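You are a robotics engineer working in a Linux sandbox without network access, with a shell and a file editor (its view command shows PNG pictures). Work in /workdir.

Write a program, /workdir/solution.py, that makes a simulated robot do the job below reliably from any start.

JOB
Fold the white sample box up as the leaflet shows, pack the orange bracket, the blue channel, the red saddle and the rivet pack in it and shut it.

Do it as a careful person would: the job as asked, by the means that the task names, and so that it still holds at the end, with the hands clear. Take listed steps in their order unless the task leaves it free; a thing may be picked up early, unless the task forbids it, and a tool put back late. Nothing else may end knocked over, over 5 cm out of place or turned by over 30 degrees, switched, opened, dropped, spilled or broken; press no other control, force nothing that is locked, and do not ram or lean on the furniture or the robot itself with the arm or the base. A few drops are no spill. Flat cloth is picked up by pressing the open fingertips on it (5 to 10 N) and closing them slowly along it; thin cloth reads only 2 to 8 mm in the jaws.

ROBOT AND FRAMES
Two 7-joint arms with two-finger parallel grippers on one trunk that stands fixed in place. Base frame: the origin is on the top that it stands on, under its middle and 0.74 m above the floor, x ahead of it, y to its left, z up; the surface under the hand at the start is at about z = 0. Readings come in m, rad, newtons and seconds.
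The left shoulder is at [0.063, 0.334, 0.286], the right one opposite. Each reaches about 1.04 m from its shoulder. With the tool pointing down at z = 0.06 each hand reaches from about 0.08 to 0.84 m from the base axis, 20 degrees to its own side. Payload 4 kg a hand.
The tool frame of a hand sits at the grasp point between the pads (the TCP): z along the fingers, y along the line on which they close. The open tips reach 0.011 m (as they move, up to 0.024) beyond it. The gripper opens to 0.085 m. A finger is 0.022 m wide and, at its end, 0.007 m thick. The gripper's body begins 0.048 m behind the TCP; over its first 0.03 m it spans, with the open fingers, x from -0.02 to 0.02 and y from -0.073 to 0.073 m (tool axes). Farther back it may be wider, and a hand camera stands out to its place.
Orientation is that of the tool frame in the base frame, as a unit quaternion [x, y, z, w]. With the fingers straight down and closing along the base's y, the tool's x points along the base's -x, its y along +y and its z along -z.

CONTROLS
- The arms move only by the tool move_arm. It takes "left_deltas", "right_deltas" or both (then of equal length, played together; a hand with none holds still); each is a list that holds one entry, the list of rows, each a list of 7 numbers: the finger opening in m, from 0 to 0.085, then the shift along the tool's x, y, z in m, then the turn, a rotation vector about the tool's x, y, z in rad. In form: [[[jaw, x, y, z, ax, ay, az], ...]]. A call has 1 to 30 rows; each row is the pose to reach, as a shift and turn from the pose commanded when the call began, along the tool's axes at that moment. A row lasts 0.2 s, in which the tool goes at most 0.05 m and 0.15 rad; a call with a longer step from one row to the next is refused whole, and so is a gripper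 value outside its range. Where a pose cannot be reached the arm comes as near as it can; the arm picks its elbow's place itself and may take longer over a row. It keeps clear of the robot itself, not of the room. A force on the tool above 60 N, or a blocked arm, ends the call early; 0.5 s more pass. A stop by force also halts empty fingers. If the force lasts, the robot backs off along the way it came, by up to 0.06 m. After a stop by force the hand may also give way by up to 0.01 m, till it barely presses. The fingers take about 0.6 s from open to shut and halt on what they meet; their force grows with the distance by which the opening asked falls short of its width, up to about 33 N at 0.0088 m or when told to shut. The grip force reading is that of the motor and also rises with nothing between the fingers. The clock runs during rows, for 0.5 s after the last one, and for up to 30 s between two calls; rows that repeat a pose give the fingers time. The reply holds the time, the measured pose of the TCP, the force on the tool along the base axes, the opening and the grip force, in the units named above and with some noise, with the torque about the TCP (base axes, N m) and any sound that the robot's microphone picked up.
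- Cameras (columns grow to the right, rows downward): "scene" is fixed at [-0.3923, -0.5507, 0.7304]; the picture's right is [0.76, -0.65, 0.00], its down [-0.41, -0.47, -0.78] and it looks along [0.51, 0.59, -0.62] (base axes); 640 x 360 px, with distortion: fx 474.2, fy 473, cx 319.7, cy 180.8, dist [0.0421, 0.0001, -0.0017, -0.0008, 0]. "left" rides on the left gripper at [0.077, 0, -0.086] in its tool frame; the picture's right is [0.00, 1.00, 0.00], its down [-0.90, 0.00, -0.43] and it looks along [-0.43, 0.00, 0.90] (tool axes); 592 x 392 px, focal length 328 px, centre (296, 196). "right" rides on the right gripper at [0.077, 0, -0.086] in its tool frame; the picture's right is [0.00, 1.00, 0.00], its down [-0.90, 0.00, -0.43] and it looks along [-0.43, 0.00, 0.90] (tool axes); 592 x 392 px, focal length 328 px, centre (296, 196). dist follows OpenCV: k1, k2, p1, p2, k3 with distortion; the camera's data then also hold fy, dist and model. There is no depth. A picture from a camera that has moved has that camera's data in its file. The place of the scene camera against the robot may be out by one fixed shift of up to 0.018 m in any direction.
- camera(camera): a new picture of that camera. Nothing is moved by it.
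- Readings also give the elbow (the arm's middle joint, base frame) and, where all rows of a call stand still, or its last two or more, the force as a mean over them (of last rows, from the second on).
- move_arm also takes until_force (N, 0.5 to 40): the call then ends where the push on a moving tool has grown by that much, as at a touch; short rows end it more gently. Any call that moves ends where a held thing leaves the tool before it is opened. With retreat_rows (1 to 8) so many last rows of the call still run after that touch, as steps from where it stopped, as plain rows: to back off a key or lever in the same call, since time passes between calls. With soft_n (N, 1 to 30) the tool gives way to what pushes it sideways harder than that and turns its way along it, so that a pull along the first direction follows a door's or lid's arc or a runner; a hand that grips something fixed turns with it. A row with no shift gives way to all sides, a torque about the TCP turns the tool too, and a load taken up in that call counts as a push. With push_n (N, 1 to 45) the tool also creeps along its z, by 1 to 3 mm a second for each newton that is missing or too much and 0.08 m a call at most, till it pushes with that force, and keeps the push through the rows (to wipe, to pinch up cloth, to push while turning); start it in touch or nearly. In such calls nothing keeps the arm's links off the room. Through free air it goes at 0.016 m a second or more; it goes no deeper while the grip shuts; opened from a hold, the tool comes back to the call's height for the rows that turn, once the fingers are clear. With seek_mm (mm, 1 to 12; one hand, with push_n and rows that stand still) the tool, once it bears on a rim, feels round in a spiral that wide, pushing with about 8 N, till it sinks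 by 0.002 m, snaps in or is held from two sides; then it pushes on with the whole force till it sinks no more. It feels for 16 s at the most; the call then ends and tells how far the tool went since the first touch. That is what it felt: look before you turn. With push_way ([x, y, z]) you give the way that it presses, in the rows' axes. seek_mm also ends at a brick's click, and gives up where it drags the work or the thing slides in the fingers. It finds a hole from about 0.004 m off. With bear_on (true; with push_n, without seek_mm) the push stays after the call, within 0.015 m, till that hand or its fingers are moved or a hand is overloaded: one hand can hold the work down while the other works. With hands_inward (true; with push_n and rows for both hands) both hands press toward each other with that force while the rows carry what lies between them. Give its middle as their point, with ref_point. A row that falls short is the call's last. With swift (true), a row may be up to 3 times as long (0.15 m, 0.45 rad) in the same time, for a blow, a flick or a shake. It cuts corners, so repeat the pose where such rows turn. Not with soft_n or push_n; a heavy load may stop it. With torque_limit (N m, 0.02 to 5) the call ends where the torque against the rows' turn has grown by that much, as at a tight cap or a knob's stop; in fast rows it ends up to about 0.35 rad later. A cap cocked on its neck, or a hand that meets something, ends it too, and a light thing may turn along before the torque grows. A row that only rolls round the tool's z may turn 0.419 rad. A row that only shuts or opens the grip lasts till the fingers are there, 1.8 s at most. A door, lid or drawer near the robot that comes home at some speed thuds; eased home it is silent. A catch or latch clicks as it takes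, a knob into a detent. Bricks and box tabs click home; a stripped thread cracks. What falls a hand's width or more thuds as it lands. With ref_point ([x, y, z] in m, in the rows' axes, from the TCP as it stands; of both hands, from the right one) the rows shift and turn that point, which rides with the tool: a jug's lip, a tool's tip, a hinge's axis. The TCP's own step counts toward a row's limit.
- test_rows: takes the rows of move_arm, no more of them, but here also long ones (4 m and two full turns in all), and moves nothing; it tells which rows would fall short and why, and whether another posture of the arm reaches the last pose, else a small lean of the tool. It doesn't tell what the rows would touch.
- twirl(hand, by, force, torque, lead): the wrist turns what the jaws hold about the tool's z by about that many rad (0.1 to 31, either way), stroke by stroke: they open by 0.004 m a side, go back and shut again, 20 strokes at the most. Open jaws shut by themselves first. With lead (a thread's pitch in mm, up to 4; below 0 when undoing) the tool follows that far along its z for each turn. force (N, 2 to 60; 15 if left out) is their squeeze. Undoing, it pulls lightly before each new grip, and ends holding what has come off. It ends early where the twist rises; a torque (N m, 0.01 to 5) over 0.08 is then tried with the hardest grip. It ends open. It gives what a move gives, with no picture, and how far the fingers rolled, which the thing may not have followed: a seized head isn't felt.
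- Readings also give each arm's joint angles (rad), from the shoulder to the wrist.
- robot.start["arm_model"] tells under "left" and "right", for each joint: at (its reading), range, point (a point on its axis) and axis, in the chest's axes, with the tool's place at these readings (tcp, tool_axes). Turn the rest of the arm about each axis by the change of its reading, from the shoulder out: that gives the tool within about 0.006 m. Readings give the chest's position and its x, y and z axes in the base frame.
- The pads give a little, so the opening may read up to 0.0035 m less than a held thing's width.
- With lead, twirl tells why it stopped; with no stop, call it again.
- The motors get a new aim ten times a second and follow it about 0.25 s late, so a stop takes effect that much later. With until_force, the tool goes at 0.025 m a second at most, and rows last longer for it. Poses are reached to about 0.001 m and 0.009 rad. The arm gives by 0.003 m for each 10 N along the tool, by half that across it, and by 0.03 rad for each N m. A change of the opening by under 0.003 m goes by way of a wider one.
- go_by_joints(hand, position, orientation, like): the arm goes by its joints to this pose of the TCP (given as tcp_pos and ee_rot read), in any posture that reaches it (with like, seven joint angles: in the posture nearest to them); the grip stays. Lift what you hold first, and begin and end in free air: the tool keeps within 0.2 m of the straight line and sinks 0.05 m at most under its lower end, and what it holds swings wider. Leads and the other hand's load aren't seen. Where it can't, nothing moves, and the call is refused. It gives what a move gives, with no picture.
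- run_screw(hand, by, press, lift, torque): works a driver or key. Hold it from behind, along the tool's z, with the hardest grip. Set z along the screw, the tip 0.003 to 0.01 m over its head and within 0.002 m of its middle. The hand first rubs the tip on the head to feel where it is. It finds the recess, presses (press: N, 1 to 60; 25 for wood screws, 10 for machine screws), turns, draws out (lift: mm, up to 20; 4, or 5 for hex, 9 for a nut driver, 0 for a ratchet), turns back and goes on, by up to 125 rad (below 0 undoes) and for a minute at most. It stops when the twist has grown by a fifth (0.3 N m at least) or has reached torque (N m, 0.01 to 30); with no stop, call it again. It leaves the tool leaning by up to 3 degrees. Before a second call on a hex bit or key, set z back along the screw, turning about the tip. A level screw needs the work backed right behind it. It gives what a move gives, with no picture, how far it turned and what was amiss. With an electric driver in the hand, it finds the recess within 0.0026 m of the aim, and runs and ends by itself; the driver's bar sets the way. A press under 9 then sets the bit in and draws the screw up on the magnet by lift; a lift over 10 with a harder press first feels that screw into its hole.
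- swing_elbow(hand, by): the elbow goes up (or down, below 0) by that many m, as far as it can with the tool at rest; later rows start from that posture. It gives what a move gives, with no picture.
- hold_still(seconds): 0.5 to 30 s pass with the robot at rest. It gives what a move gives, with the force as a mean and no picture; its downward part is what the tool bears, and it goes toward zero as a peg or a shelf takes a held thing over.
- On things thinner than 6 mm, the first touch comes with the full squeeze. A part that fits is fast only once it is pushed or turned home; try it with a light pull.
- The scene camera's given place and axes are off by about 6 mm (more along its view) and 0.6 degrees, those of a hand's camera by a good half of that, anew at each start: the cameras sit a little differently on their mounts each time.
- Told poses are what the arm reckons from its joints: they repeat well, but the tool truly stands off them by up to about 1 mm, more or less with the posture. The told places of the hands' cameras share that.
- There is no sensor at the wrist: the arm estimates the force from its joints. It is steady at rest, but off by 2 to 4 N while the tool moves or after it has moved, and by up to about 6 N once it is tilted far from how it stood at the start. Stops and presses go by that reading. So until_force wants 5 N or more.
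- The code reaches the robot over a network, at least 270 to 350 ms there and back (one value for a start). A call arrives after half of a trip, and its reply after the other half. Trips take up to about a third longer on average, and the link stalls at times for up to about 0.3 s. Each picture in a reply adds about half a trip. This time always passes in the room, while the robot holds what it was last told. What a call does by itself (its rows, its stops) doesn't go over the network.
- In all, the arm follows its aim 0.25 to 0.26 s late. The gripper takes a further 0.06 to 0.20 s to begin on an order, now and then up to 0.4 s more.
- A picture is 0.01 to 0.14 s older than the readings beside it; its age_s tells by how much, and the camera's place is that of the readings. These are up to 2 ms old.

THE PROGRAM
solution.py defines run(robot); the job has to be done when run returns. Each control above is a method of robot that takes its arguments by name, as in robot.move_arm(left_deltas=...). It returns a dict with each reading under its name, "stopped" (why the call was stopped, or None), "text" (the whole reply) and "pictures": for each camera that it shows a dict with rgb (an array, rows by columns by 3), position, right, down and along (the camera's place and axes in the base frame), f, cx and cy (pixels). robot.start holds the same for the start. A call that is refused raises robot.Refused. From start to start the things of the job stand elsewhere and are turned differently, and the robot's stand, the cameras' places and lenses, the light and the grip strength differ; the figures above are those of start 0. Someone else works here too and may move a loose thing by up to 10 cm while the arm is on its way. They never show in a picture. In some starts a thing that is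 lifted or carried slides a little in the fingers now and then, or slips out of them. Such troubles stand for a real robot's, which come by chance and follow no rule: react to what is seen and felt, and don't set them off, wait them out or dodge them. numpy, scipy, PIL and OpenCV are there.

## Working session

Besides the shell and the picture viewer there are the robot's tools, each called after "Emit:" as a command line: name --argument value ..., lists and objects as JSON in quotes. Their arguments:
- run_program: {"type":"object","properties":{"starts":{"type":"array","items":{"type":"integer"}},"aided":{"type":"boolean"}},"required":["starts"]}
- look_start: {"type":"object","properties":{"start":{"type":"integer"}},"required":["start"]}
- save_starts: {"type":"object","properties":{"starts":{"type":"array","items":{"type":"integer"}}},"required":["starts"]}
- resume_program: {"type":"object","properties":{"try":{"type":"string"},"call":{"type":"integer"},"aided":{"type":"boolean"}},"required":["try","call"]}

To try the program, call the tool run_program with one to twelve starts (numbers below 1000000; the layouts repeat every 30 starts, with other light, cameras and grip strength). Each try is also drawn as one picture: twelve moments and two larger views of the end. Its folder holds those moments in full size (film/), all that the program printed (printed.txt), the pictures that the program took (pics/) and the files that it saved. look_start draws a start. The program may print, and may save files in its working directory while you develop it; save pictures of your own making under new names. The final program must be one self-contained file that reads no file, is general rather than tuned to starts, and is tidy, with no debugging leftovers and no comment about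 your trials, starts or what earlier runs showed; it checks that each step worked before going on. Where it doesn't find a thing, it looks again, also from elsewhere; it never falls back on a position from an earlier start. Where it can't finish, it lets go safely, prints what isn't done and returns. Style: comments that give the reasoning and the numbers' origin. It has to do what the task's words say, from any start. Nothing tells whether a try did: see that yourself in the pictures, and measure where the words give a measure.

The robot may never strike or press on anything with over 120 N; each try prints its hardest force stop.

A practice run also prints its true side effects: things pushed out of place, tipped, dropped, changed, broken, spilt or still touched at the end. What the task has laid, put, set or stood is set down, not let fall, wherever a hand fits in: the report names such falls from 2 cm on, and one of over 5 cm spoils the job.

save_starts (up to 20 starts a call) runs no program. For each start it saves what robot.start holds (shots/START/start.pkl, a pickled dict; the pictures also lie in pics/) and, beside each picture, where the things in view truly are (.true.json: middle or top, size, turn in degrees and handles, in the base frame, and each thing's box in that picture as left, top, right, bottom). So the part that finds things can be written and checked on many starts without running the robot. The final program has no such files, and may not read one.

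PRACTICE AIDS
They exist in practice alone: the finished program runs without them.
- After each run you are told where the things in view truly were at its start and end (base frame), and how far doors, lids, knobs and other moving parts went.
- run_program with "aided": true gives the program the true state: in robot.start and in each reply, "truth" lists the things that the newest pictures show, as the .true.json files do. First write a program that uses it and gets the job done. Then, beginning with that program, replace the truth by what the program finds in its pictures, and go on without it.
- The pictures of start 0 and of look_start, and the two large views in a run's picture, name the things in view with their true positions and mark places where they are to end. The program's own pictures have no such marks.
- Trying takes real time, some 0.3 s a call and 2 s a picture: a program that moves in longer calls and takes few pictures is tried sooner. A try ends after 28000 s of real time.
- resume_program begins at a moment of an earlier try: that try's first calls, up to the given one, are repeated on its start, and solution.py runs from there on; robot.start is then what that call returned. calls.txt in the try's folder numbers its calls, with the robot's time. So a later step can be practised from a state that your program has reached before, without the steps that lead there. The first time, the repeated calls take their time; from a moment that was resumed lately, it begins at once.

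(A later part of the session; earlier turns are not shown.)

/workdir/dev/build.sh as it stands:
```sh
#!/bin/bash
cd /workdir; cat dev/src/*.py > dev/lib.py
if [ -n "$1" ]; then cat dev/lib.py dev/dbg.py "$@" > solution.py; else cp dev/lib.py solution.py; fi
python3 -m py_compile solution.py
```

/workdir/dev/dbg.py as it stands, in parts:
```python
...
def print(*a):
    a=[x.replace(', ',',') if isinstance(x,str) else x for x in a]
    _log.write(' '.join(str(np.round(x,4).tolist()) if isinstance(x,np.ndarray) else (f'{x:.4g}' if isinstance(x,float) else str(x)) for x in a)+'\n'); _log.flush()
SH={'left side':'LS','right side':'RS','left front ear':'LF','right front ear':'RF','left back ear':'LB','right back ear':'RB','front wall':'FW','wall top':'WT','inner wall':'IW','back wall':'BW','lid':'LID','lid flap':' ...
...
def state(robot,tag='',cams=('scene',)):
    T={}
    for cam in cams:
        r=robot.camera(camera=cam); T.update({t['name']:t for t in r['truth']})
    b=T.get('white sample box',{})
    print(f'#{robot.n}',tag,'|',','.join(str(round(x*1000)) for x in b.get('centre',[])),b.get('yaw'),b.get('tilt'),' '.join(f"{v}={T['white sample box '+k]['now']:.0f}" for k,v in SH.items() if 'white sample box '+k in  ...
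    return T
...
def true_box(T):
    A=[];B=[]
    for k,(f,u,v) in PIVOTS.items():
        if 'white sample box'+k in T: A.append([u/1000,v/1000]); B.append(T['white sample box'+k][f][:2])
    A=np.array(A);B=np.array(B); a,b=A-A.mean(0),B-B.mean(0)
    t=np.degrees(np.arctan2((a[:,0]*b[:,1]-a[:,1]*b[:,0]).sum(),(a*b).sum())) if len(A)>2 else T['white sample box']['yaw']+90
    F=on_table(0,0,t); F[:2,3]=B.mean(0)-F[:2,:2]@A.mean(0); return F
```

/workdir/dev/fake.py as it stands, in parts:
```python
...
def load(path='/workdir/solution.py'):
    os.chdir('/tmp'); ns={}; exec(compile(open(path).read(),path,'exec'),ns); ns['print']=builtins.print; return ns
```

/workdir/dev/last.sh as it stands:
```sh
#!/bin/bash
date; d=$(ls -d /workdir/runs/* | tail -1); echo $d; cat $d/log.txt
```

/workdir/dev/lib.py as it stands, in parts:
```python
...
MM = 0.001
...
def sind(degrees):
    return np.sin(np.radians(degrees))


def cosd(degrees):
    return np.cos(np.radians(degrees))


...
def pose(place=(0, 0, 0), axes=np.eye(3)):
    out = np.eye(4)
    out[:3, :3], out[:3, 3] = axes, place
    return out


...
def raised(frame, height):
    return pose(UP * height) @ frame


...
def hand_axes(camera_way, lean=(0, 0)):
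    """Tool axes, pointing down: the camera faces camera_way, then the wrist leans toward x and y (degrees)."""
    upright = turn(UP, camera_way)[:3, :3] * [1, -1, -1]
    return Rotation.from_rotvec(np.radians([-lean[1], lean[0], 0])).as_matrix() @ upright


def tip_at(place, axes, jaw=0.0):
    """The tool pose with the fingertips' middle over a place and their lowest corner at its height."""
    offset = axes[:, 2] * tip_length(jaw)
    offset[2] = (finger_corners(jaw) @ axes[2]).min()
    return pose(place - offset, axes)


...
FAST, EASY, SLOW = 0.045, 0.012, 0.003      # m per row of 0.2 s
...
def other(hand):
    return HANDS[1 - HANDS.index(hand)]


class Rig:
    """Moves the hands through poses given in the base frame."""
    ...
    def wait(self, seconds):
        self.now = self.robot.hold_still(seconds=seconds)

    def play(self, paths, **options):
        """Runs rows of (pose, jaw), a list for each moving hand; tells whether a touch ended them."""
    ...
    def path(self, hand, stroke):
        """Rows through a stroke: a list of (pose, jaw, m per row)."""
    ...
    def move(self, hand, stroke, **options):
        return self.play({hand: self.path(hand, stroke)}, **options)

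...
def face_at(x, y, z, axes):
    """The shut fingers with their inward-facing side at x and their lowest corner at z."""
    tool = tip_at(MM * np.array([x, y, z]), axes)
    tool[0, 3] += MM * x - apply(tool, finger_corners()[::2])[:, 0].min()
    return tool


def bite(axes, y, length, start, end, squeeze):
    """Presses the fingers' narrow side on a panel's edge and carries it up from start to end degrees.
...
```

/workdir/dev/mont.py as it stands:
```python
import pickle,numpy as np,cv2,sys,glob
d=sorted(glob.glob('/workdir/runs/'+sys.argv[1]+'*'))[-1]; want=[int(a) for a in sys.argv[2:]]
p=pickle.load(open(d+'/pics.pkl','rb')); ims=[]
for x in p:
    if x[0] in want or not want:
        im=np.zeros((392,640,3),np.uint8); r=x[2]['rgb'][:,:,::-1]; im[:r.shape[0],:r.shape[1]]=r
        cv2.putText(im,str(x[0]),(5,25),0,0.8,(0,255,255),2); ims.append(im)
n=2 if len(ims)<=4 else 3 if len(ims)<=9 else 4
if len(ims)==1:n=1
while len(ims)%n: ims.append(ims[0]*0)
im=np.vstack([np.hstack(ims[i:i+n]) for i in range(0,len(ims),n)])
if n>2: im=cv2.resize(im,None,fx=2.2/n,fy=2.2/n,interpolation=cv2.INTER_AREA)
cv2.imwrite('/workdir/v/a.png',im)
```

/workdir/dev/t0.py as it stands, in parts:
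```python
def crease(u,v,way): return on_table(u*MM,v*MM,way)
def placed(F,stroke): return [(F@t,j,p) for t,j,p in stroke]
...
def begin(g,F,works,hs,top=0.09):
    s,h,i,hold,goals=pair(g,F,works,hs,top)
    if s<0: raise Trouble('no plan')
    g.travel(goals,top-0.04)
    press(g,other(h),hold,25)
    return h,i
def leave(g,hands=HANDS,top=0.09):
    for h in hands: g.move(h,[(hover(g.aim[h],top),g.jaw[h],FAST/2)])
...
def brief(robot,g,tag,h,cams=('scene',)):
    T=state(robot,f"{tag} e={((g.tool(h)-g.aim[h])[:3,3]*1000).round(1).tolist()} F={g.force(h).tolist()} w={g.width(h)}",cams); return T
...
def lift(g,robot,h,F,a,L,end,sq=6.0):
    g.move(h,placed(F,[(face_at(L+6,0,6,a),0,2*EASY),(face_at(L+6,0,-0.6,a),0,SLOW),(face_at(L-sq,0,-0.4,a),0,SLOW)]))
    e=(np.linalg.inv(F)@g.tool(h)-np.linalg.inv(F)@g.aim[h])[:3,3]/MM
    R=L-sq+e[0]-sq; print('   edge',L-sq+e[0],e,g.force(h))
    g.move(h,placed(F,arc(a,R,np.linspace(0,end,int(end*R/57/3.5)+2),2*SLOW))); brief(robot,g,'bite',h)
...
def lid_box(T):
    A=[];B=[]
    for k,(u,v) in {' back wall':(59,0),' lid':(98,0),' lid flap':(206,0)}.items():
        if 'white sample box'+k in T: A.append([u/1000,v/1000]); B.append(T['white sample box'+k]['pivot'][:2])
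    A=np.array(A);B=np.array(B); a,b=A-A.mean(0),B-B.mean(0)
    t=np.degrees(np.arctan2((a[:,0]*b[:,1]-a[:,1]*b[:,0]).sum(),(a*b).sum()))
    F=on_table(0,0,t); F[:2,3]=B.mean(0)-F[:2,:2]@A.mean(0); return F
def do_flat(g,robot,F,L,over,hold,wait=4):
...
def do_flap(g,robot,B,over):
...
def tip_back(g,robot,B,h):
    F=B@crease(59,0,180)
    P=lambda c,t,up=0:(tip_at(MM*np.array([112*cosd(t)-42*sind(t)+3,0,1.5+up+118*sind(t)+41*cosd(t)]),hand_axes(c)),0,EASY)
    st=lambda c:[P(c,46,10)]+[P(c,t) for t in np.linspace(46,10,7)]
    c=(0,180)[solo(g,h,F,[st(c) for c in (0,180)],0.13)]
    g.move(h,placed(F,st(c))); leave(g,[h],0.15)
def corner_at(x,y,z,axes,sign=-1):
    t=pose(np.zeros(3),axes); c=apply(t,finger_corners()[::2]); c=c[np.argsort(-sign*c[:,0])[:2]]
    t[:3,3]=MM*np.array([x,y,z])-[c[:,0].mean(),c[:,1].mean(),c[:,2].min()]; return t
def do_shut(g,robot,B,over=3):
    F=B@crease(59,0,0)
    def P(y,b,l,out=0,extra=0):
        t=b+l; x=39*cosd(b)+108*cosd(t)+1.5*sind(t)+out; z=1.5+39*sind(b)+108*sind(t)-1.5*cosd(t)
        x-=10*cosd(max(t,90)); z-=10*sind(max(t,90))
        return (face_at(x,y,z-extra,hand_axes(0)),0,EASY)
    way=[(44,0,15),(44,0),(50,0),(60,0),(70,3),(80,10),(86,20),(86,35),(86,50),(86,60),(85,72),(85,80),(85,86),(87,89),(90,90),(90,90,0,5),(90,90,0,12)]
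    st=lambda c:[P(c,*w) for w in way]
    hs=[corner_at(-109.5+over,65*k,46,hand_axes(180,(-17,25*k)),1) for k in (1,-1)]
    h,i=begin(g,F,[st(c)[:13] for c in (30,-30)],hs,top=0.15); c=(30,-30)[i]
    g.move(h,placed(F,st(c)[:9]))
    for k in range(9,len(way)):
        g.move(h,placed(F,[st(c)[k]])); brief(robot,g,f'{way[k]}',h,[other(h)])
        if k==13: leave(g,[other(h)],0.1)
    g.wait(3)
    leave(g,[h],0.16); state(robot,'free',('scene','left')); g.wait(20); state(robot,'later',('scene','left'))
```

```bash
/workdir/dev/last.sh | cut -c1-260; tail -5 $(ls -d /workdir/runs/* | tail -1)/calls.txt | tr '\n' ';'
```

```text
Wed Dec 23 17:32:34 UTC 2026
/workdir/runs/048_start3
#3  | 270,62,43 -180 45 LS=89 RS=89 LB=89 RB=90 WT=83 IW=96 BW=45 LW=99 RW=99
pair (np.float64(0.7359594106674194), 'right', np.int64(0)) [-0.5669, -0.2429, -0.7872]
   press 0.0105 18.2 [-2.4, 5.2, 17.7]
   press 0.01254 22.6 [-3.0, 6.4, 22.1]
   edge 30.3 [6.8, -0.7, 0.3636] [1.4, -17.5, 4.6]
#13 bite e=[-0.7,-10.7,0.8] F=[0.7,-22.6,7.5] w=0.0 | 270,62,44 180 45 LS=89 LB=89 RB=90 BW=45 FL=39 LW=99 RW=99
#17 over e=[0.2,-0.2,0.6] F=[2.3,-1.7,3.2] w=0.0 | 271,62,44 180 45 LS=89 LB=89 RB=90 BW=45 FL=151 LW=99 RW=99
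#22 flat done | 272,63,43 180 45 LS=89 LB=89 FW=89 BW=45 FL=88 LW=99 RW=99
solo left [1.0, 1.0] [1.0, 1.0]
#28  | 272,81,2 180 0 LS=89 RS=89 LB=89 RB=90 FW=89 FL=88 LW=99 RW=99
pair (np.float64(0.8384339809417725), 'right', np.int64(1)) [-0.4193, -0.2788, -0.864]
   press 0.0105 16.6 [-1.8, 1.5, 16.8]
   press 0.01302 22 [-2.3, 2.2, 22.2]
#36 (86,60) e=[-0.4,-0.1,0.1] F=[-0.3,-2.6,0.8] w=0.0 | 272,81,2 179 1 LS=89 RS=89 FW=90 BW=91 LID=54 FL=88 LW=99 RW=99
#38 (85,72) e=[-0.0,-0.2,0.7] F=[-0.3,-2.9,3.7] w=0.0 | 272,81,2 179 0 LS=89 RS=89 FW=89 BW=91 LID=65 FL=96 LW=99 RW=99
#40 (85,80) e=[-0.1,-0.5,-0.1] F=[0.9,-0.8,0.4] w=0.0 | 272,81,2 179 0 LS=89 RS=89 FW=89 BW=91 LID=74 FL=105 LW=99 RW=99
#42 (85,86) e=[0.2,-0.1,1.2] F=[1.0,-0.8,2.6] w=0.0 | 272,81,2 179 0 LS=89 RS=89 FW=89 BW=91 LID=79 FL=108 LW=99 RW=99
#44 (87,89) e=[0.1,-1.6,3.2] F=[-0.6,-6.4,8.9] w=0.0 | 272,81,3 179 2 LS=89 RS=89 FW=89 BW=88 LID=86 FL=110 LW=99 RW=99
#47 (90,90) e=[-0.0,-0.1,0.9] F=[0.8,-0.3,1.5] w=0.0 | 271,84,2 178 0 RS=89 RB=90 FW=89 BW=90 LID=90 FL=91 LW=99 RW=99
#49 (90,90,0,5) e=[-0.0,0.2,1.1] F=[0.1,0.6,3.9] w=0.0 | 271,84,2 178 0 RS=89 RB=91 FW=89 BW=91 LID=92 FL=88 LW=99 RW=99
#51 (90,90,0,12) e=[-0.0,0.4,6.9] F=[-0.8,-1.4,15.5] w=0.0 | 271,84,2 178 0 RS=90 RB=91 FW=89 BW=91 LID=93 FL=89 LW=99 RW=99
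#55 free | 269,103,2 172 0 LS=90 RS=90 LB=88 FW=89 BW=52 LID=55 FL=88 LW=98 RW=99
#58 later | 269,103,2 172 0 LS=90 RS=90 LB=88 FW=89 LID=55 FL=88 LW=98 RW=99
252 615.6 s camera;253 616.1 s camera;254 637.1 s hold_still;255 637.5 s camera;256 638.2 s camera;
```

```bash
cd /workdir; ls runs | head -8; ls runs/001*/pics runs/002*/pics | head -40; python3 - <<'E'
import json
t=json.load(open('/workdir/shots/3/pics/000_scene.true.json'))
t=t if isinstance(t,list) else t.get('things',t)
for x in t:
    if any(k in x['name'] for k in ('flap','wing','inside')) or x['name']=='white sample box': print(x)
E
```

```text
003_start24
004_start3
005_start3
006_start3
007_start3
008_start3
009_start3
010_start3
{'name': 'white sample box', 'centre': [0.256, -0.02, 0.002], 'size': [0.193, 0.118, 0.003], 'yaw': 83.0, 'tilt': 0, 'foot_top_z': [0.0, 0.003], 'box': [283, 180, 375, 252]}
{'name': 'white sample box inside', 'top': [0.254, -0.02, 0.003], 'size': [0.166, 0.081], 'yaw': 83.0}ls: cannot access 'runs/001*/pics': No such file or directory
ls: cannot access 'runs/002*/pics': No such file or directory
```

```bash
cd /workdir && ls runs/003_start24/pics | grep png | tr '\n' ' '; python3 - <<'E'
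import pickle
p=pickle.load(open('/workdir/runs/048_start3/pics.pkl','rb'))
seen={}
for x in p:
    if x[0]==51:
        for t in x[3]: seen[t['name']]=t
for k,v in seen.items(): print(v)
E
python3 dev/mont.py 048 38 44 51 55
```

```text
000_left.png 000_right.png 000_scene.png 005_right.png 007_right.png 010_right.png 012_right.png 015_right.png 017_right.png 021_right.png 024_right.png 028_right.png 031_right.png {'name': 'white sample box', 'centre': [0.271, 0.084, 0.002], 'size': [0.193, 0.118, 0.003], 'yaw': 178.0, 'tilt': 0, 'foot_top_z': [0.0, 0.003]}
{'name': 'orange bracket', 'centre': [0.185, -0.377, 0.014], 'size': [0.05, 0.032, 0.028], 'yaw': -85.0, 'tilt': 0, 'foot_top_z': [0.0, 0.028]}
{'name': 'white sample box inside', 'top': [0.271, 0.082, 0.003], 'size': [0.166, 0.081], 'yaw': 178.0}
{'name': 'blue channel', 'centre': [0.055, -0.24, 0.012], 'size': [0.06, 0.03, 0.024], 'yaw': -4.0, 'tilt': 0, 'foot_top_z': [0.0, 0.024]}
{'name': 'red saddle', 'centre': [0.157, 0.201, 0.012], 'size': [0.03, 0.056, 0.024], 'yaw': -139.0, 'tilt': 0, 'foot_top_z': [0.0, 0.024]}
{'name': 'rivet pack', 'centre': [0.337, -0.237, 0.012], 'size': [0.055, 0.034, 0.024], 'yaw': 158.0, 'tilt': 0, 'foot_top_z': [0.0, 0.024]}
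{'name': 'white sample box wall top', 'centre': [0.274, 0.14, 0.041], 'moves': 'turns', 'axis': [1.0, -0.04, 0.0], 'pivot': [0.274, 0.144, 0.041], 'now': 82.8, 'shut_open': [90.0, 0.0]}
{'name': 'white sample box lid', 'centre': [0.271, 0.079, 0.037], 'moves': 'turns', 'axis': [-1.0, 0.04, 0.0], 'pivot': [0.269, 0.025, 0.04], 'now': 92.9, 'shut_open': [90.0, 0.0]}
{'name': 'white sample box inner wall', 'centre': [0.273, 0.136, 0.022], 'handles': [[0.273, 0.136, 0.011]], 'moves': 'turns', 'axis': [1.0, -0.04, 0.0], 'pivot': [0.273, 0.137, 0.041], 'now': 96.0, 'shut_open': [90.0, 0.0]}
{'name': 'white sample box lid flap', 'centre': [0.273, 0.133, 0.019], 'handles': [[0.273, 0.132, 0.011]], 'moves': 'turns', 'axis': [-1.0, 0.04, 0.0], 'pivot': [0.273, 0.133, 0.034], 'now': 88.6, 'shut_open': [90.0, 0.0]}
{'name': 'white sample box front wall', 'centre': [0.274, 0.143, 0.021], 'moves': 'turns', 'axis': [1.0, -0.04, 0.0], 'pivot': [0.274, 0.143, 0.002], 'now': 89.3, 'shut_open': [90.0, 0.0]}
{'name': 'white sample box right lid wing', 'centre': [0.182, 0.084, 0.023], 'handles': [[0.183, 0.092, 0.014]], 'moves': 'turns', 'axis': [-0.04, -1.0, 0.06], 'pivot': [0.179, 0.083, 0.037], 'now': 99.2, 'shut_open': [90.0, 0.0]}
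{'name': 'white sample box right side', 'centre': [0.175, 0.088, 0.021], 'moves': 'turns', 'axis': [0.04, 1.0, 0.0], 'pivot': [0.175, 0.088, 0.001], 'now': 89.5, 'shut_open': [90.0, 0.0]}
{'name': 'white sample box back wall', 'centre': [0.269, 0.025, 0.021], 'moves': 'turns', 'axis': [-1.0, 0.04, 0.0], 'pivot': [0.269, 0.025, 0.001], 'now': 90.7, 'shut_open': [90.0, 0.0]}
{'name': 'white sample box right back ear', 'centre': [0.195, 0.031, 0.021], 'handles': [[0.211, 0.031, 0.017]], 'moves': 'turns', 'axis': [-0.01, 0.0, 1.0], 'pivot': [0.173, 0.032, 0.022], 'now': 90.9, 'shut_open': [90.0, 0.0]}
{'name': 'white sample box left lid wing', 'centre': [0.361, 0.078, 0.023], 'handles': [[0.36, 0.086, 0.014]], 'moves': 'turns', 'axis': [0.04, 1.0, -0.06], 'pivot': [0.363, 0.076, 0.037], 'now': 98.6, 'shut_open': [90.0, 0.0]}
```

View /workdir/v/a.png

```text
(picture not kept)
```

```bash
cd /workdir && python3 - <<'E'
import cv2,numpy as np
ims=[cv2.imread(f'runs/003_start24/pics/{n}_right.png') for n in ('005','007','010','012','015','017')]
cv2.imwrite('v/a.png',np.vstack([np.hstack(ims[:3]),np.hstack(ims[3:])]))
E
```

```text
(no output)
```

View /workdir/v/a.png

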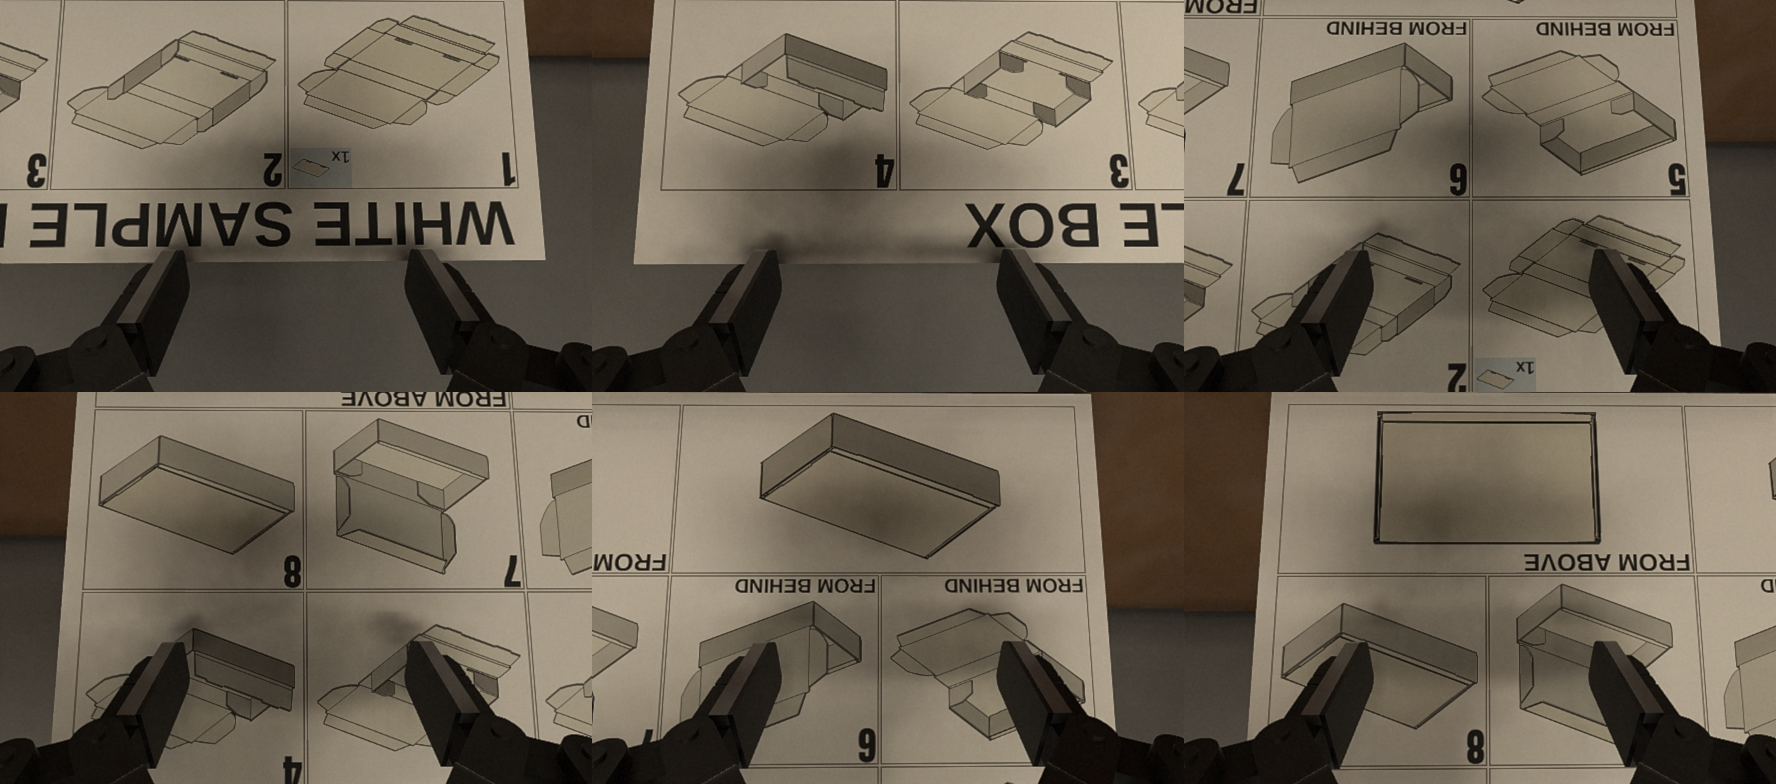

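```bash
cd /workdir && sed -n 158,168p runs/041_start3/calls.txt | tr '\n' ';'; cat > dev/t.py <<'E'
def test(robot):
    g=Rig(robot); B=lid_box(state(robot,'',('scene','left','right')))
    for k in ('left front ear','right front ear','wall top','inner wall','left back ear','right back ear'): SH.pop(k)
    for s in (1,-1): B=do_flat(g,robot,B@crease(166,92*s,90*s),30,143,-110)
    B=do_flap(g,robot,B,135); tip_back(g,robot,B,'left')
    B=true_box(state(robot,'',('scene','left','right')))
    do_shut(g,robot,B,2)
E
dev/build.sh dev/t0.py dev/t.py
```

```text
158 403.9 s hold_still;159 404.3 s camera;160 409.4 s move_arm;161 410.7 s move_arm;162 413.3 s move_arm;163 413.7 s camera;164 414.2 s camera;165 414.8 s camera;166 415.3 s camera;167 423.6 s go_by_joints;168 426.6 s go_by_joints;
```

Emit:
resume_program --try "041_start3" --call 162 --aided true

```text
start 3: the program ran to its end; ended at 637 s after 92 calls; force stops 0; side effects: pk box flap is still touched; picture: runs/049_start3/film.png
truly, at the start (base frame, m): white sample box middle [0.256, -0.02, 0.002], turned 83.0 degrees; orange bracket middle [0.185, -0.377, 0.014], turned -85.0 degrees; white sample box inside top [0.254, -0.02, 0.003], turned 83.0 degrees; blue channel middle [0.055, -0.24, 0.012], turned -4.0 degrees; red saddle middle [0.157, 0.201, 0.012], turned -139.0 degrees; rivet pack middle [0.337, -0.237, 0.012], turned 158.0 degrees; white sample box inner wall middle [0.379, -0.036, 0.002], turned to 0.0 degrees (shut 90.0, open 0.0); white sample box wall top middle [0.357, -0.033, 0.002], turned to -0.0 degrees (shut 90.0, open 0.0); white sample box front wall middle [0.334, -0.03, 0.002], turned to -0.0 degrees (shut 90.0, open 0.0); white sample box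 right front ear middle [0.35, 0.085, 0.002], turned to 0.0 degrees (shut 90.0, open 0.0); white sample box left front ear middle [0.32, -0.145, 0.002], turned to 0.0 degrees (shut 90.0, open 0.0); white sample box right side middle [0.271, 0.095, 0.002], turned to 0.0 degrees (shut 90.0, open 0.0); white sample box left side middle [0.241, -0.135, 0.002], turned to 0.0 degrees (shut 90.0, open 0.0); white sample box back wall middle [0.178, -0.01, 0.002], turned to -0.0 degrees (shut 90.0, open 0.0); white sample box right back ear middle [0.193, 0.105, 0.002], turned to 0.0 degrees (shut 90.0, open 0.0); white sample box left back ear middle [0.163, -0.125, 0.002], turned to 0.0 degrees (shut 90.0, open 0.0)
truly, at the end (base frame, m): white sample box middle [0.283, 0.142, 0.002], turned 153.0 degrees; orange bracket middle [0.185, -0.377, 0.014], turned -85.0 degrees; white sample box inside top [0.282, 0.141, 0.003], turned 153.0 degrees; blue channel middle [0.055, -0.24, 0.012], turned -4.0 degrees; red saddle middle [0.157, 0.201, 0.012], turned -139.0 degrees; rivet pack middle [0.337, -0.237, 0.012], turned 158.0 degrees; white sample box lid flap middle [0.26, 0.097, 0.151], turned to -6.2 degrees (shut 90.0, open 0.0); white sample box lid middle [0.252, 0.081, 0.084], turned to 55.1 degrees (shut 90.0, open 0.0); white sample box left front ear middle [0.373, 0.159, 0.021], turned to 89.5 degrees (shut 90.0, open 0.0); white sample box wall top middle [0.309, 0.192, 0.041], turned to 82.6 degrees (shut 90.0, open 0.0); white sample box right lid wing middle [0.176, 0.136, 0.082], turned to 86.3 degrees (shut 90.0, open 0.0); white sample box left side middle [0.369, 0.098, 0.021], turned to 89.0 degrees (shut 90.0, open 0.0); white sample box inner wall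 middle [0.307, 0.189, 0.022], turned to 96.2 degrees (shut 90.0, open 0.0); white sample box front wall middle [0.31, 0.195, 0.021], turned to 89.3 degrees (shut 90.0, open 0.0); white sample box left lid wing middle [0.341, 0.051, 0.082], turned to 85.6 degrees (shut 90.0, open 0.0); white sample box left back ear middle [0.324, 0.058, 0.021], turned to 88.1 degrees (shut 90.0, open 0.0)
truly, parts that move: white sample box inner wall turns from 90 (shut) to 0 (open) degrees: 0 at the start, 0 to 96.2 on the way, 96.2 at the end; white sample box wall top turns from 90 (shut) to 0 (open) degrees: -0 at the start, -0 to 85.6 on the way, 82.6 at the end; white sample box front wall turns from 90 (shut) to 0 (open) degrees: -0 at the start, -0 to 90.6 on the way, 89.3 at the end; white sample box right front ear turns from 90 (shut) to 0 (open) degrees: 0 at the start, 0 to 90 on the way, 89.5 at the end; white sample box left front ear turns from 90 (shut) to 0 (open) degrees: 0 at the start, 0 to 89.5 on the way, 89.5 at the end; white sample box right side turns from 90 (shut) to 0 (open) degrees: 0 at the start, 0 to 89 on the way, 89 at the end; white sample box left side turns from 90 (shut) to 0 (open) degrees: 0 at the start, 0 to 89 on the way, 89 at the end; white sample box back wall turns from 90 (shut) to 0 (open) degrees: -0 at the start, -0.2 to 90.7 on the way, 51.1 at the end
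```

```bash
/workdir/dev/last.sh | grep -v -E "^   press|^pair" | cut -c1-200; tail -5 $(ls -d /workdir/runs/* | tail -1)/calls.txt | tr '\n' ';'
```

```text
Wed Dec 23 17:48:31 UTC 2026
/workdir/runs/049_start3
#3  | 270,61,44 -180 45 LS=89 RS=89 RF=90 LB=89 RB=90 FW=89 WT=83 IW=96
   edge 30.2 [6.2, -0.161, 1.1418] [11.7, 0.0, -2.0]
#12 bite e=[6.2,-0.8,2.9] F=[10.5,-1.3,1.5] w=0.0 | 270,61,44 180 46 LS=89 RS=89 BW=46 LW=45
#16 over e=[-0.3,-0.2,0.4] F=[2.7,-0.9,1.5] w=0.0 | 270,61,44 180 46 LS=89 RS=89 BW=46 LW=146
#21 flat done | 269,61,43 180 45 LS=89 RS=89 FW=89 BW=45 LW=86
   edge 30.1 [6.1, -0.3, 0.0636] [-10.1, 0.1, 1.4]
#28 bite e=[-7.8,0.6,1.6] F=[-13.7,0.3,6.1] w=0.0 | 270,61,44 180 45 LS=89 RS=89 BW=45 LW=86 RW=44
#32 over e=[0.3,-0.2,0.8] F=[0.0,-1.2,0.9] w=0.0 | 270,61,44 180 45 RS=89 BW=45 LW=86 RW=147
#37 flat done | 270,62,43 180 45 RS=89 BW=45 LW=86 RW=86
   edge 30.9 [7.4, -0.1, 0.2636] [1.0, -15.6, 3.8]
#47 bite e=[-0.0,-9.8,1.6] F=[1.4,-22.0,7.7] w=0.0 | 270,61,44 180 45 FW=89 BW=45 FL=41 LW=86 RW=86
#51 over e=[0.3,-0.0,0.6] F=[2.2,-1.8,2.1] w=0.0 | 271,61,44 180 45 LS=89 BW=45 FL=135 LW=86 RW=86
#56 flat done | 272,62,43 180 45 LS=89 FW=89 BW=45 FL=62 LW=86 RW=86
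solo left [1.0, 1.0] [1.0, 1.0]
#62  | 272,80,2 180 0 LS=89 RS=89 FW=89 FL=62 LW=86 RW=86
#70 (86,60) e=[-0.3,-0.2,0.2] F=[0.8,-0.9,1.4] w=0.0 | 272,80,2 179 1 LS=89 RS=89 FW=89 BW=91 LID=54 FL=63 LW=86 RW=86
#72 (85,72) e=[-1.6,-1.7,4.6] F=[-2.8,-9.3,11.4] w=0.0 | 270,85,1 176 0 LS=89 RS=89 FW=89 BW=82 LID=70 FL=39 LW=86 RW=86
#74 (85,80) e=[-1.6,1.1,2.7] F=[-1.0,-2.1,5.9] w=0.0 | 267,82,2 172 0 LS=89 RS=89 FW=89 BW=85 LID=78 LW=86 RW=86
#76 (85,86) e=[-1.0,0.7,1.7] F=[-0.9,0.3,4.1] w=0.0 | 267,82,2 172 0 LS=89 RS=89 FW=91 BW=86 LID=84 FL=-22 LW=86 RW=86
#78 (87,89) e=[-0.6,0.3,0.8] F=[0.5,-0.2,3.2] w=0.0 | 267,82,2 172 0 LS=89 RS=89 FW=91 BW=87 LID=88 FL=-42 LW=87 RW=87
#81 (90,90) e=[-0.3,-0.3,2.3] F=[0.8,-1.8,5.1] w=0.0 | 263,80,2 168 0 RS=89 FW=89 BW=90 LID=89 FL=-10 LW=87 RW=87
#83 (90,90,0,5) e=[-0.2,-0.2,5.8] F=[-0.8,-3.3,12.3] w=0.0 | 263,80,2 168 0 RS=89 FW=89 BW=90 LID=89 FL=-26 LW=87 RW=87
#85 (90,90,0,12) e=[0.1,0.4,11.0] F=[-2.7,-5.1,22.7] w=0.0 | 263,80,2 168 0 RS=89 FW=89 BW=90 LID=90 FL=-51 LW=87 RW=87
#89 free | 283,142,2 153 0 LS=89 FW=89 BW=51 LID=55 FL=-7 LW=86 RW=86
#92 later | 283,142,2 153 0 LS=89 FW=89 BW=51 LID=55 FL=-6 LW=86 RW=86
250 614.0 s camera;251 614.7 s camera;252 635.8 s hold_still;253 636.3 s camera;254 636.9 s camera;
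```

```bash
cd /workdir && sed -n 195,200p runs/049_start3/calls.txt | tr '\n' ';'; cat > dev/t.py <<'E'
def test(robot):
    g=Rig(robot); B=lid_box(state(robot,'',('scene','left','right')))
    for k in ('left front ear','right front ear','wall top','inner wall','left back ear','right back ear'): SH.pop(k)
    B=do_flap(g,robot,B,147); tip_back(g,robot,B,'left')
    B=true_box(state(robot,'',('scene','left','right')))
    do_shut(g,robot,B,2)
E
sed -i 's/^    g.wait(3)$/    g.wait(30); g.wait(30)/; s/(90,90,0,5),(90,90,0,12)\]/(90,90,0,5),(90,90,0,12),(90,90,0,22)]/' dev/t0.py
dev/build.sh dev/t0.py dev/t.py
```

```text
195 501.7 s move_arm;196 503.8 s move_arm;197 506.5 s move_arm;198 506.9 s camera;199 507.5 s camera;200 514.8 s go_by_joints;
```

Emit:
resume_program --try "049_start3" --call 197 --aided true

```text
start 3: the program ran to its end; ended at 697 s after 61 calls; force stops 0; side effects: none; picture: runs/050_start3/film.png
truly, at the start (base frame, m): white sample box middle [0.256, -0.02, 0.002], turned 83.0 degrees; orange bracket middle [0.185, -0.377, 0.014], turned -85.0 degrees; white sample box inside top [0.254, -0.02, 0.003], turned 83.0 degrees; blue channel middle [0.055, -0.24, 0.012], turned -4.0 degrees; red saddle middle [0.157, 0.201, 0.012], turned -139.0 degrees; rivet pack middle [0.337, -0.237, 0.012], turned 158.0 degrees; white sample box inner wall middle [0.379, -0.036, 0.002], turned to 0.0 degrees (shut 90.0, open 0.0); white sample box wall top middle [0.357, -0.033, 0.002], turned to -0.0 degrees (shut 90.0, open 0.0); white sample box front wall middle [0.334, -0.03, 0.002], turned to -0.0 degrees (shut 90.0, open 0.0); white sample box right front ear middle [0.35, 0.085, 0.002], turned to 0.0 degrees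 (shut 90.0, open 0.0); white sample box left front ear middle [0.32, -0.145, 0.002], turned to 0.0 degrees (shut 90.0, open 0.0); white sample box right side middle [0.271, 0.095, 0.002], turned to 0.0 degrees (shut 90.0, open 0.0); white sample box left side middle [0.241, -0.135, 0.002], turned to 0.0 degrees (shut 90.0, open 0.0); white sample box back wall middle [0.178, -0.01, 0.002], turned to -0.0 degrees (shut 90.0, open 0.0); white sample box right back ear middle [0.193, 0.105, 0.002], turned to 0.0 degrees (shut 90.0, open 0.0); white sample box left back ear middle [0.163, -0.125, 0.002], turned to 0.0 degrees (shut 90.0, open 0.0)
truly, at the end (base frame, m): white sample box middle [0.269, 0.094, 0.002], turned 175.0 degrees; orange bracket middle [0.185, -0.377, 0.014], turned -85.0 degrees; white sample box inside top [0.269, 0.092, 0.003], turned 175.0 degrees; blue channel middle [0.055, -0.24, 0.012], turned -4.0 degrees; red saddle middle [0.157, 0.201, 0.012], turned -139.0 degrees; rivet pack middle [0.337, -0.237, 0.012], turned 158.0 degrees; white sample box lid flap middle [0.266, 0.059, 0.131], turned to 86.7 degrees (shut 90.0, open 0.0); white sample box lid middle [0.264, 0.027, 0.084], turned to 55.7 degrees (shut 90.0, open 0.0); white sample box left side middle [0.366, 0.085, 0.021], turned to 89.5 degrees (shut 90.0, open 0.0); white sample box right lid wing middle [0.172, 0.049, 0.082], turned to 86.3 degrees (shut 90.0, open 0.0); white sample box wall top middle [0.274, 0.149, 0.041], turned to 82.7 degrees (shut 90.0, open 0.0); white sample box left lid wing middle [0.358, 0.034, 0.082], turned to 85.6 degrees (shut 90.0, open 0.0); white sample box front wall middle [0.274, 0.153, 0.021], turned to 89.3 degrees (shut 90.0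, open 0.0); white sample box inner wall middle [0.274, 0.146, 0.022], turned to 96.1 degrees (shut 90.0, open 0.0); white sample box right side middle [0.173, 0.102, 0.021], turned to 89.5 degrees (shut 90.0, open 0.0); white sample box left back ear middle [0.339, 0.031, 0.021], turned to 88.2 degrees (shut 90.0, open 0.0)
truly, parts that move: white sample box inner wall turns from 90 (shut) to 0 (open) degrees: 0 at the start, 0 to 96.1 on the way, 96.1 at the end; white sample box wall top turns from 90 (shut) to 0 (open) degrees: -0 at the start, -0 to 83 on the way, 82.7 at the end; white sample box front wall turns from 90 (shut) to 0 (open) degrees: -0 at the start, -0 to 90.3 on the way, 89.3 at the end; white sample box right front ear turns from 90 (shut) to 0 (open) degrees: 0 at the start, 0 to 0 on the way, 0 at the end; white sample box left front ear turns from 90 (shut) to 0 (open) degrees: 0 at the start, 0 to 0 on the way, 0 at the end; white sample box right side turns from 90 (shut) to 0 (open) degrees: 0 at the start, 0 to 89.5 on the way, 89.5 at the end; white sample box left side turns from 90 (shut) to 0 (open) degrees: 0 at the start, 0 to 89.5 on the way, 89.5 at the end; white sample box back wall turns from 90 (shut) to 0 (open) degrees: -0 at the start, -0 to 90.8 on the way, 52.2 at the end
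```

```bash
/workdir/dev/last.sh | grep -v -E "^   press|^pair" | cut -c1-200; tail -5 $(ls -d /workdir/runs/* | tail -1)/calls.txt | tr '\n' ';'
```

```text
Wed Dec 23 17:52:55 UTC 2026
/workdir/runs/050_start3
#3  | 270,62,43 180 45 LS=89 RS=89 LB=89 RB=90 WT=83 BW=45 LW=86 RW=86
   edge 31 [7.5, -0.5, 0.2636] [0.3, -17.0, 4.1]
#13 bite e=[-0.5,-9.9,1.4] F=[2.2,-21.7,10.0] w=0.0 | 270,61,44 180 45 LS=89 BW=45 FL=42 LW=86 RW=86
#17 over e=[0.1,-0.5,0.6] F=[0.5,-2.4,2.8] w=0.0 | 271,61,44 180 45 LS=89 BW=45 FL=148 LW=86 RW=86
#22 flat done | 272,62,43 180 45 LS=89 FW=89 BW=45 FL=86 LW=86 RW=86
solo left [1.0, 1.0] [1.0, 1.0]
#28  | 272,80,2 180 0 LS=89 RS=89 FW=89 FL=86 LW=86 RW=86
#36 (86,60) e=[0.1,-0.0,-0.3] F=[0.5,-1.5,2.4] w=0.0 | 272,80,2 180 1 LS=89 RS=89 FW=90 BW=91 LID=54 FL=86 LW=86 RW=86
#38 (85,72) e=[0.1,-0.0,0.7] F=[1.5,-3.6,3.5] w=0.0 | 272,80,2 179 0 LS=89 RS=89 FW=89 BW=91 LID=65 FL=94 LW=86 RW=86
#40 (85,80) e=[0.1,0.2,0.3] F=[1.7,-1.9,3.0] w=0.0 | 272,80,2 179 0 LS=89 RS=89 FW=89 BW=91 LID=74 FL=103 LW=86 RW=86
#42 (85,86) e=[-0.2,-0.2,0.6] F=[0.3,-0.9,2.9] w=0.0 | 272,80,2 179 0 LS=89 RS=89 FW=89 BW=90 LID=80 FL=104 LW=86 RW=86
#44 (87,89) e=[-0.2,-1.4,2.7] F=[-1.1,-5.0,7.6] w=0.0 | 272,81,2 179 1 LS=89 RS=89 FW=89 BW=90 LID=85 FL=107 LW=87 RW=87
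#47 (90,90) e=[-0.2,-0.0,0.7] F=[-0.1,-0.5,2.3] w=0.0 | 272,84,2 178 0 RS=89 FW=89 BW=90 LID=89 FL=91 LW=87 RW=87
#49 (90,90,0,5) e=[-0.1,0.1,1.8] F=[-0.4,0.1,4.5] w=0.0 | 272,84,2 178 0 RS=89 FW=89 BW=91 LID=92 FL=88 LW=87 RW=87
#51 (90,90,0,12) e=[-0.2,0.4,6.7] F=[-1.6,-2.3,15.0] w=0.0 | 272,84,2 178 0 RS=89 FW=89 BW=91 LID=93 FL=88 LW=87 RW=87
#53 (90,90,0,22) e=[-0.1,0.6,16.4] F=[-4.6,-7.6,34.8] w=0.0 | 272,84,1 178 0 RS=89 FW=89 BW=91 LID=93 FL=88 LW=87 RW=87
#58 free | 269,94,2 175 0 LS=90 RS=90 FW=89 BW=52 LID=56 FL=87 LW=86 RW=86
#61 later | 269,94,2 175 0 LS=90 RS=90 FW=89 LID=56 FL=87 LW=86 RW=86
254 674.4 s camera;255 675.0 s camera;256 696.1 s hold_still;257 696.5 s camera;258 697.0 s camera;
```

```bash
cd /workdir
cat >> dev/t0.py <<'E'
def lid_pt(b,l,r,f=None,d=0):
    t=b+l; p=np.array([39*cosd(b)+r*cosd(t),1.5+39*sind(b)+r*sind(t)])
    if f is not None: t+=f; p+=d*np.array([cosd(t),sind(t)])
    return p+1.5*np.array([sind(t),-cosd(t)])
def do_crease(g,robot,F,L,over,hs,sq=6,extra=0):
    def last(c):
        a=hand_axes(c,(0,0)); return bite(a,0,L,16,over,3)
    h,i=begin(g,F,[last(c) for c in (0,180)],hs,top=0.13); c=(0,180)[i]; a=hand_axes(c)
    o=other(h)
    if extra: g.move(o,[(raised(g.aim[o],-extra),0,SLOW)])
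    lift(g,robot,h,F,a,L,55,sq)
    st=last(c); g.move(h,placed(F,[(face_at(L+5,0,20,a),0,EASY)]+[(t,j,2*SLOW) for t,j,p in st])); brief(robot,g,'over',h,[other(h)])
    g.move(h,placed(F,[(face_at(L,0,18,a),0,2*SLOW)]))
    leave(g,[h,other(h)],0.13)
    return lid_box(state(robot,'flat done',('scene',h)))
def do_tuck(g,robot,B):
    F=B@crease(59,0,0); h,o='right','left'
    def P(b,l,r,out=0,extra=0,lean=0):
        x,z=lid_pt(b,l,r) if b+l>=90 else lid_pt(b,l,108)-[0,10]
        return (corner_at(x+out,0,z-extra,hand_axes(0,(lean,0))),0,EASY)
    def Q(l,f,d=24,out=0):
        x,z=lid_pt(90,l,108,f,d); return (corner_at(x-out,0,z,hand_axes(180,(-20,0)),1),0,2*SLOW)
    st=[P(44,0,0,15),P(44,0,0),P(60,0,0),P(75,5,0),P(85,10,95),P(90,20,80),P(90,35,60,lean=5),P(90,50,48,lean=10)]
    hs=[tip_at(MM*np.array([-122,60*k,42.5]),hand_axes(c,(-8,20*k))) for k in (1,-1) for c in (180,)]
    begin(g,F,[st],hs,top=0.15)
    g.move(h,placed(F,st)); brief(robot,g,'50',h,[o])
    g.move(o,[(F@pose((-0.03,0,0.03))@np.linalg.inv(F)@raised(g.aim[o],0.012),0,EASY)][:0]+[(raised(g.aim[o],0.016),0,EASY)]+placed(F,[Q(70,50,out=25)]))
    g.move(h,placed(F,[P(90,60,45,lean=10),P(90,70,45,0,2,lean=10)])); T=brief(robot,g,'70',h,[o])
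    F=true_box(T)@crease(59,0,0)
    g.move(o,placed(F,[Q(70,f) for f in (45,60,75)])); brief(robot,g,'f75',o,[o])
    g.move(o,placed(F,[Q(70,f) for f in (90,100,110)])); brief(robot,g,'f110',o,[o])
    for l,q in ((76,(-103,47)),(83,(-105,44.5))):
        g.play({h:g.path(h,placed(F,[(P(90,l,45,0,4,lean=10)[0],0,0.0015)])),o:g.path(o,placed(F,[(corner_at(q[0],0,q[1],hand_axes(180,(-20,0)),1),0,0.002)]))}); brief(robot,g,f'l{l}',h,[o])
    g.move(o,placed(F,[(corner_at(-130,0,60,hand_axes(180,(-20,0)),1),0,2*SLOW)])); brief(robot,g,'left off',h,[o])
    for e in (4,9,14):
        g.move(h,placed(F,[(P(90,90,45,-2,e,lean=10)[0],0,SLOW)])); brief(robot,g,f'down {e}',h,[o])
    g.wait(8)
    for e in (3,-1,-5,-12,-40):
        g.move(h,placed(F,[(P(90,90,45,-2,e,lean=10)[0],0,SLOW)])); brief(robot,g,f'up {e}',h,[o])
    g.wait(20); state(robot,'later',[o])
E
cat > dev/t.py <<'E'
def test(robot):
    g=Rig(robot); B=lid_box(state(robot,'',('scene','left','right')))
    for k in ('left front ear','right front ear','wall top','inner wall','left back ear','right back ear','left side','right side','front wall'): SH.pop(k)
    B=do_crease(g,robot,B@crease(206,0,0),31,92,[tip_at(MM*np.array([-55,42*k,3.]),hand_axes(c*k,(lx,ly*k))) for k in (1,-1) for lx,ly in ((-10,30),(-15,35)) for c in (90,120,60)],7.5,0.007)
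    tip_back(g,robot,B,'left')
    B=true_box(state(robot,'',('scene','left','right')))
    do_tuck(g,robot,B)
E
dev/build.sh dev/t0.py dev/t.py
```

```text
(no output)
```

Emit:
resume_program --try "049_start3" --call 197 --aided true

```text
start 3: the program ran to its end; ended at 653 s after 65 calls; force stops 0; side effects: pk box lid is still touched; picture: runs/051_start3/film.png
truly, at the start (base frame, m): white sample box middle [0.256, -0.02, 0.002], turned 83.0 degrees; orange bracket middle [0.185, -0.377, 0.014], turned -85.0 degrees; white sample box inside top [0.254, -0.02, 0.003], turned 83.0 degrees; blue channel middle [0.055, -0.24, 0.012], turned -4.0 degrees; red saddle middle [0.157, 0.201, 0.012], turned -139.0 degrees; rivet pack middle [0.337, -0.237, 0.012], turned 158.0 degrees; white sample box inner wall middle [0.379, -0.036, 0.002], turned to 0.0 degrees (shut 90.0, open 0.0); white sample box wall top middle [0.357, -0.033, 0.002], turned to -0.0 degrees (shut 90.0, open 0.0); white sample box front wall middle [0.334, -0.03, 0.002], turned to -0.0 degrees (shut 90.0, open 0.0); white sample box right front ear middle [0.35, 0.085, 0.002], turned to 0.0 degrees (shut 90.0, open 0.0); white sample box left front ear middle [0.32, -0.145, 0.002], turned to 0.0 degrees (shut 90.0, open 0.0); white sample box right side middle [0.271, 0.095, 0.002], turned to 0.0 degrees (shut 90.0, open 0.0); white sample box left side middle [0.241, -0.135, 0.002], turned to 0.0 degrees (shut 90.0, open 0.0); white sample box back wall middle [0.178, -0.01, 0.002], turned to -0.0 degrees (shut 90.0, open 0.0); white sample box right back ear middle [0.193, 0.105, 0.002], turned to 0.0 degrees (shut 90.0, open 0.0); white sample box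 left back ear middle [0.163, -0.125, 0.002], turned to 0.0 degrees (shut 90.0, open 0.0)
truly, at the end (base frame, m): white sample box middle [0.271, 0.098, 0.002], turned -180.0 degrees; orange bracket middle [0.185, -0.377, 0.014], turned -85.0 degrees; blue channel middle [0.055, -0.24, 0.012], turned -4.0 degrees; red saddle middle [0.157, 0.201, 0.012], turned -139.0 degrees; rivet pack middle [0.337, -0.237, 0.012], turned 158.0 degrees; white sample box lid middle [0.271, 0.065, 0.076], turned to 65.3 degrees (shut 90.0, open 0.0); white sample box wall top middle [0.271, 0.154, 0.041], turned to 82.8 degrees (shut 90.0, open 0.0); white sample box front wall middle [0.271, 0.157, 0.021], turned to 89.3 degrees (shut 90.0, open 0.0); white sample box inner wall middle [0.271, 0.15, 0.022], turned to 96.1 degrees (shut 90.0, open 0.0); white sample box lid flap middle [0.271, 0.117, 0.12], turned to 22.2 degrees (shut 90.0, open 0.0); white sample box back wall middle [0.271, 0.032, 0.02], turned to 70.3 degrees (shut 90.0, open 0.0); white sample box left lid wing middle [0.364, 0.076, 0.068], turned to 85.6 degrees (shut 90.0, open 0.0); white sample box right lid wing middle [0.178, 0.076, 0.068], turned to 86.3 degrees (shut 90.0, open 0.0); white sample box left back ear middle [0.346, 0.042, 0.021], turned to 87.9 degrees (shut 90.0, open 0.0); white sample box right back ear middle [0.197, 0.042, 0.021], turned to 88.6 degrees (shut 90.0, open 0.0); white sample box left side middle [0.368, 0.098, 0.021], turned to 88.6 degrees (shut 90.0, open 0.0)
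truly, parts that move: white sample box inner wall turns from 90 (shut) to 0 (open) degrees: 0 at the start, 0 to 96.1 on the way, 96.1 at the end; white sample box wall top turns from 90 (shut) to 0 (open) degrees: -0 at the start, -0 to 82.9 on the way, 82.8 at the end; white sample box front wall turns from 90 (shut) to 0 (open) degrees: -0 at the start, -0 to 90.6 on the way, 89.3 at the end; white sample box right front ear turns from 90 (shut) to 0 (open) degrees: 0 at the start, 0 to 0 on the way, 0 at the end; white sample box left front ear turns from 90 (shut) to 0 (open) degrees: 0 at the start, 0 to 0 on the way, 0 at the end; white sample box right side turns from 90 (shut) to 0 (open) degrees: 0 at the start, 0 to 88.7 on the way, 88.6 at the end; white sample box left side turns from 90 (shut) to 0 (open) degrees: 0 at the start, 0 to 88.7 on the way, 88.6 at the end; white sample box back wall turns from 90 (shut) to 0 (open) degrees: -0 at the start, -0 to 90.8 on the way, 70.3 at the end
```

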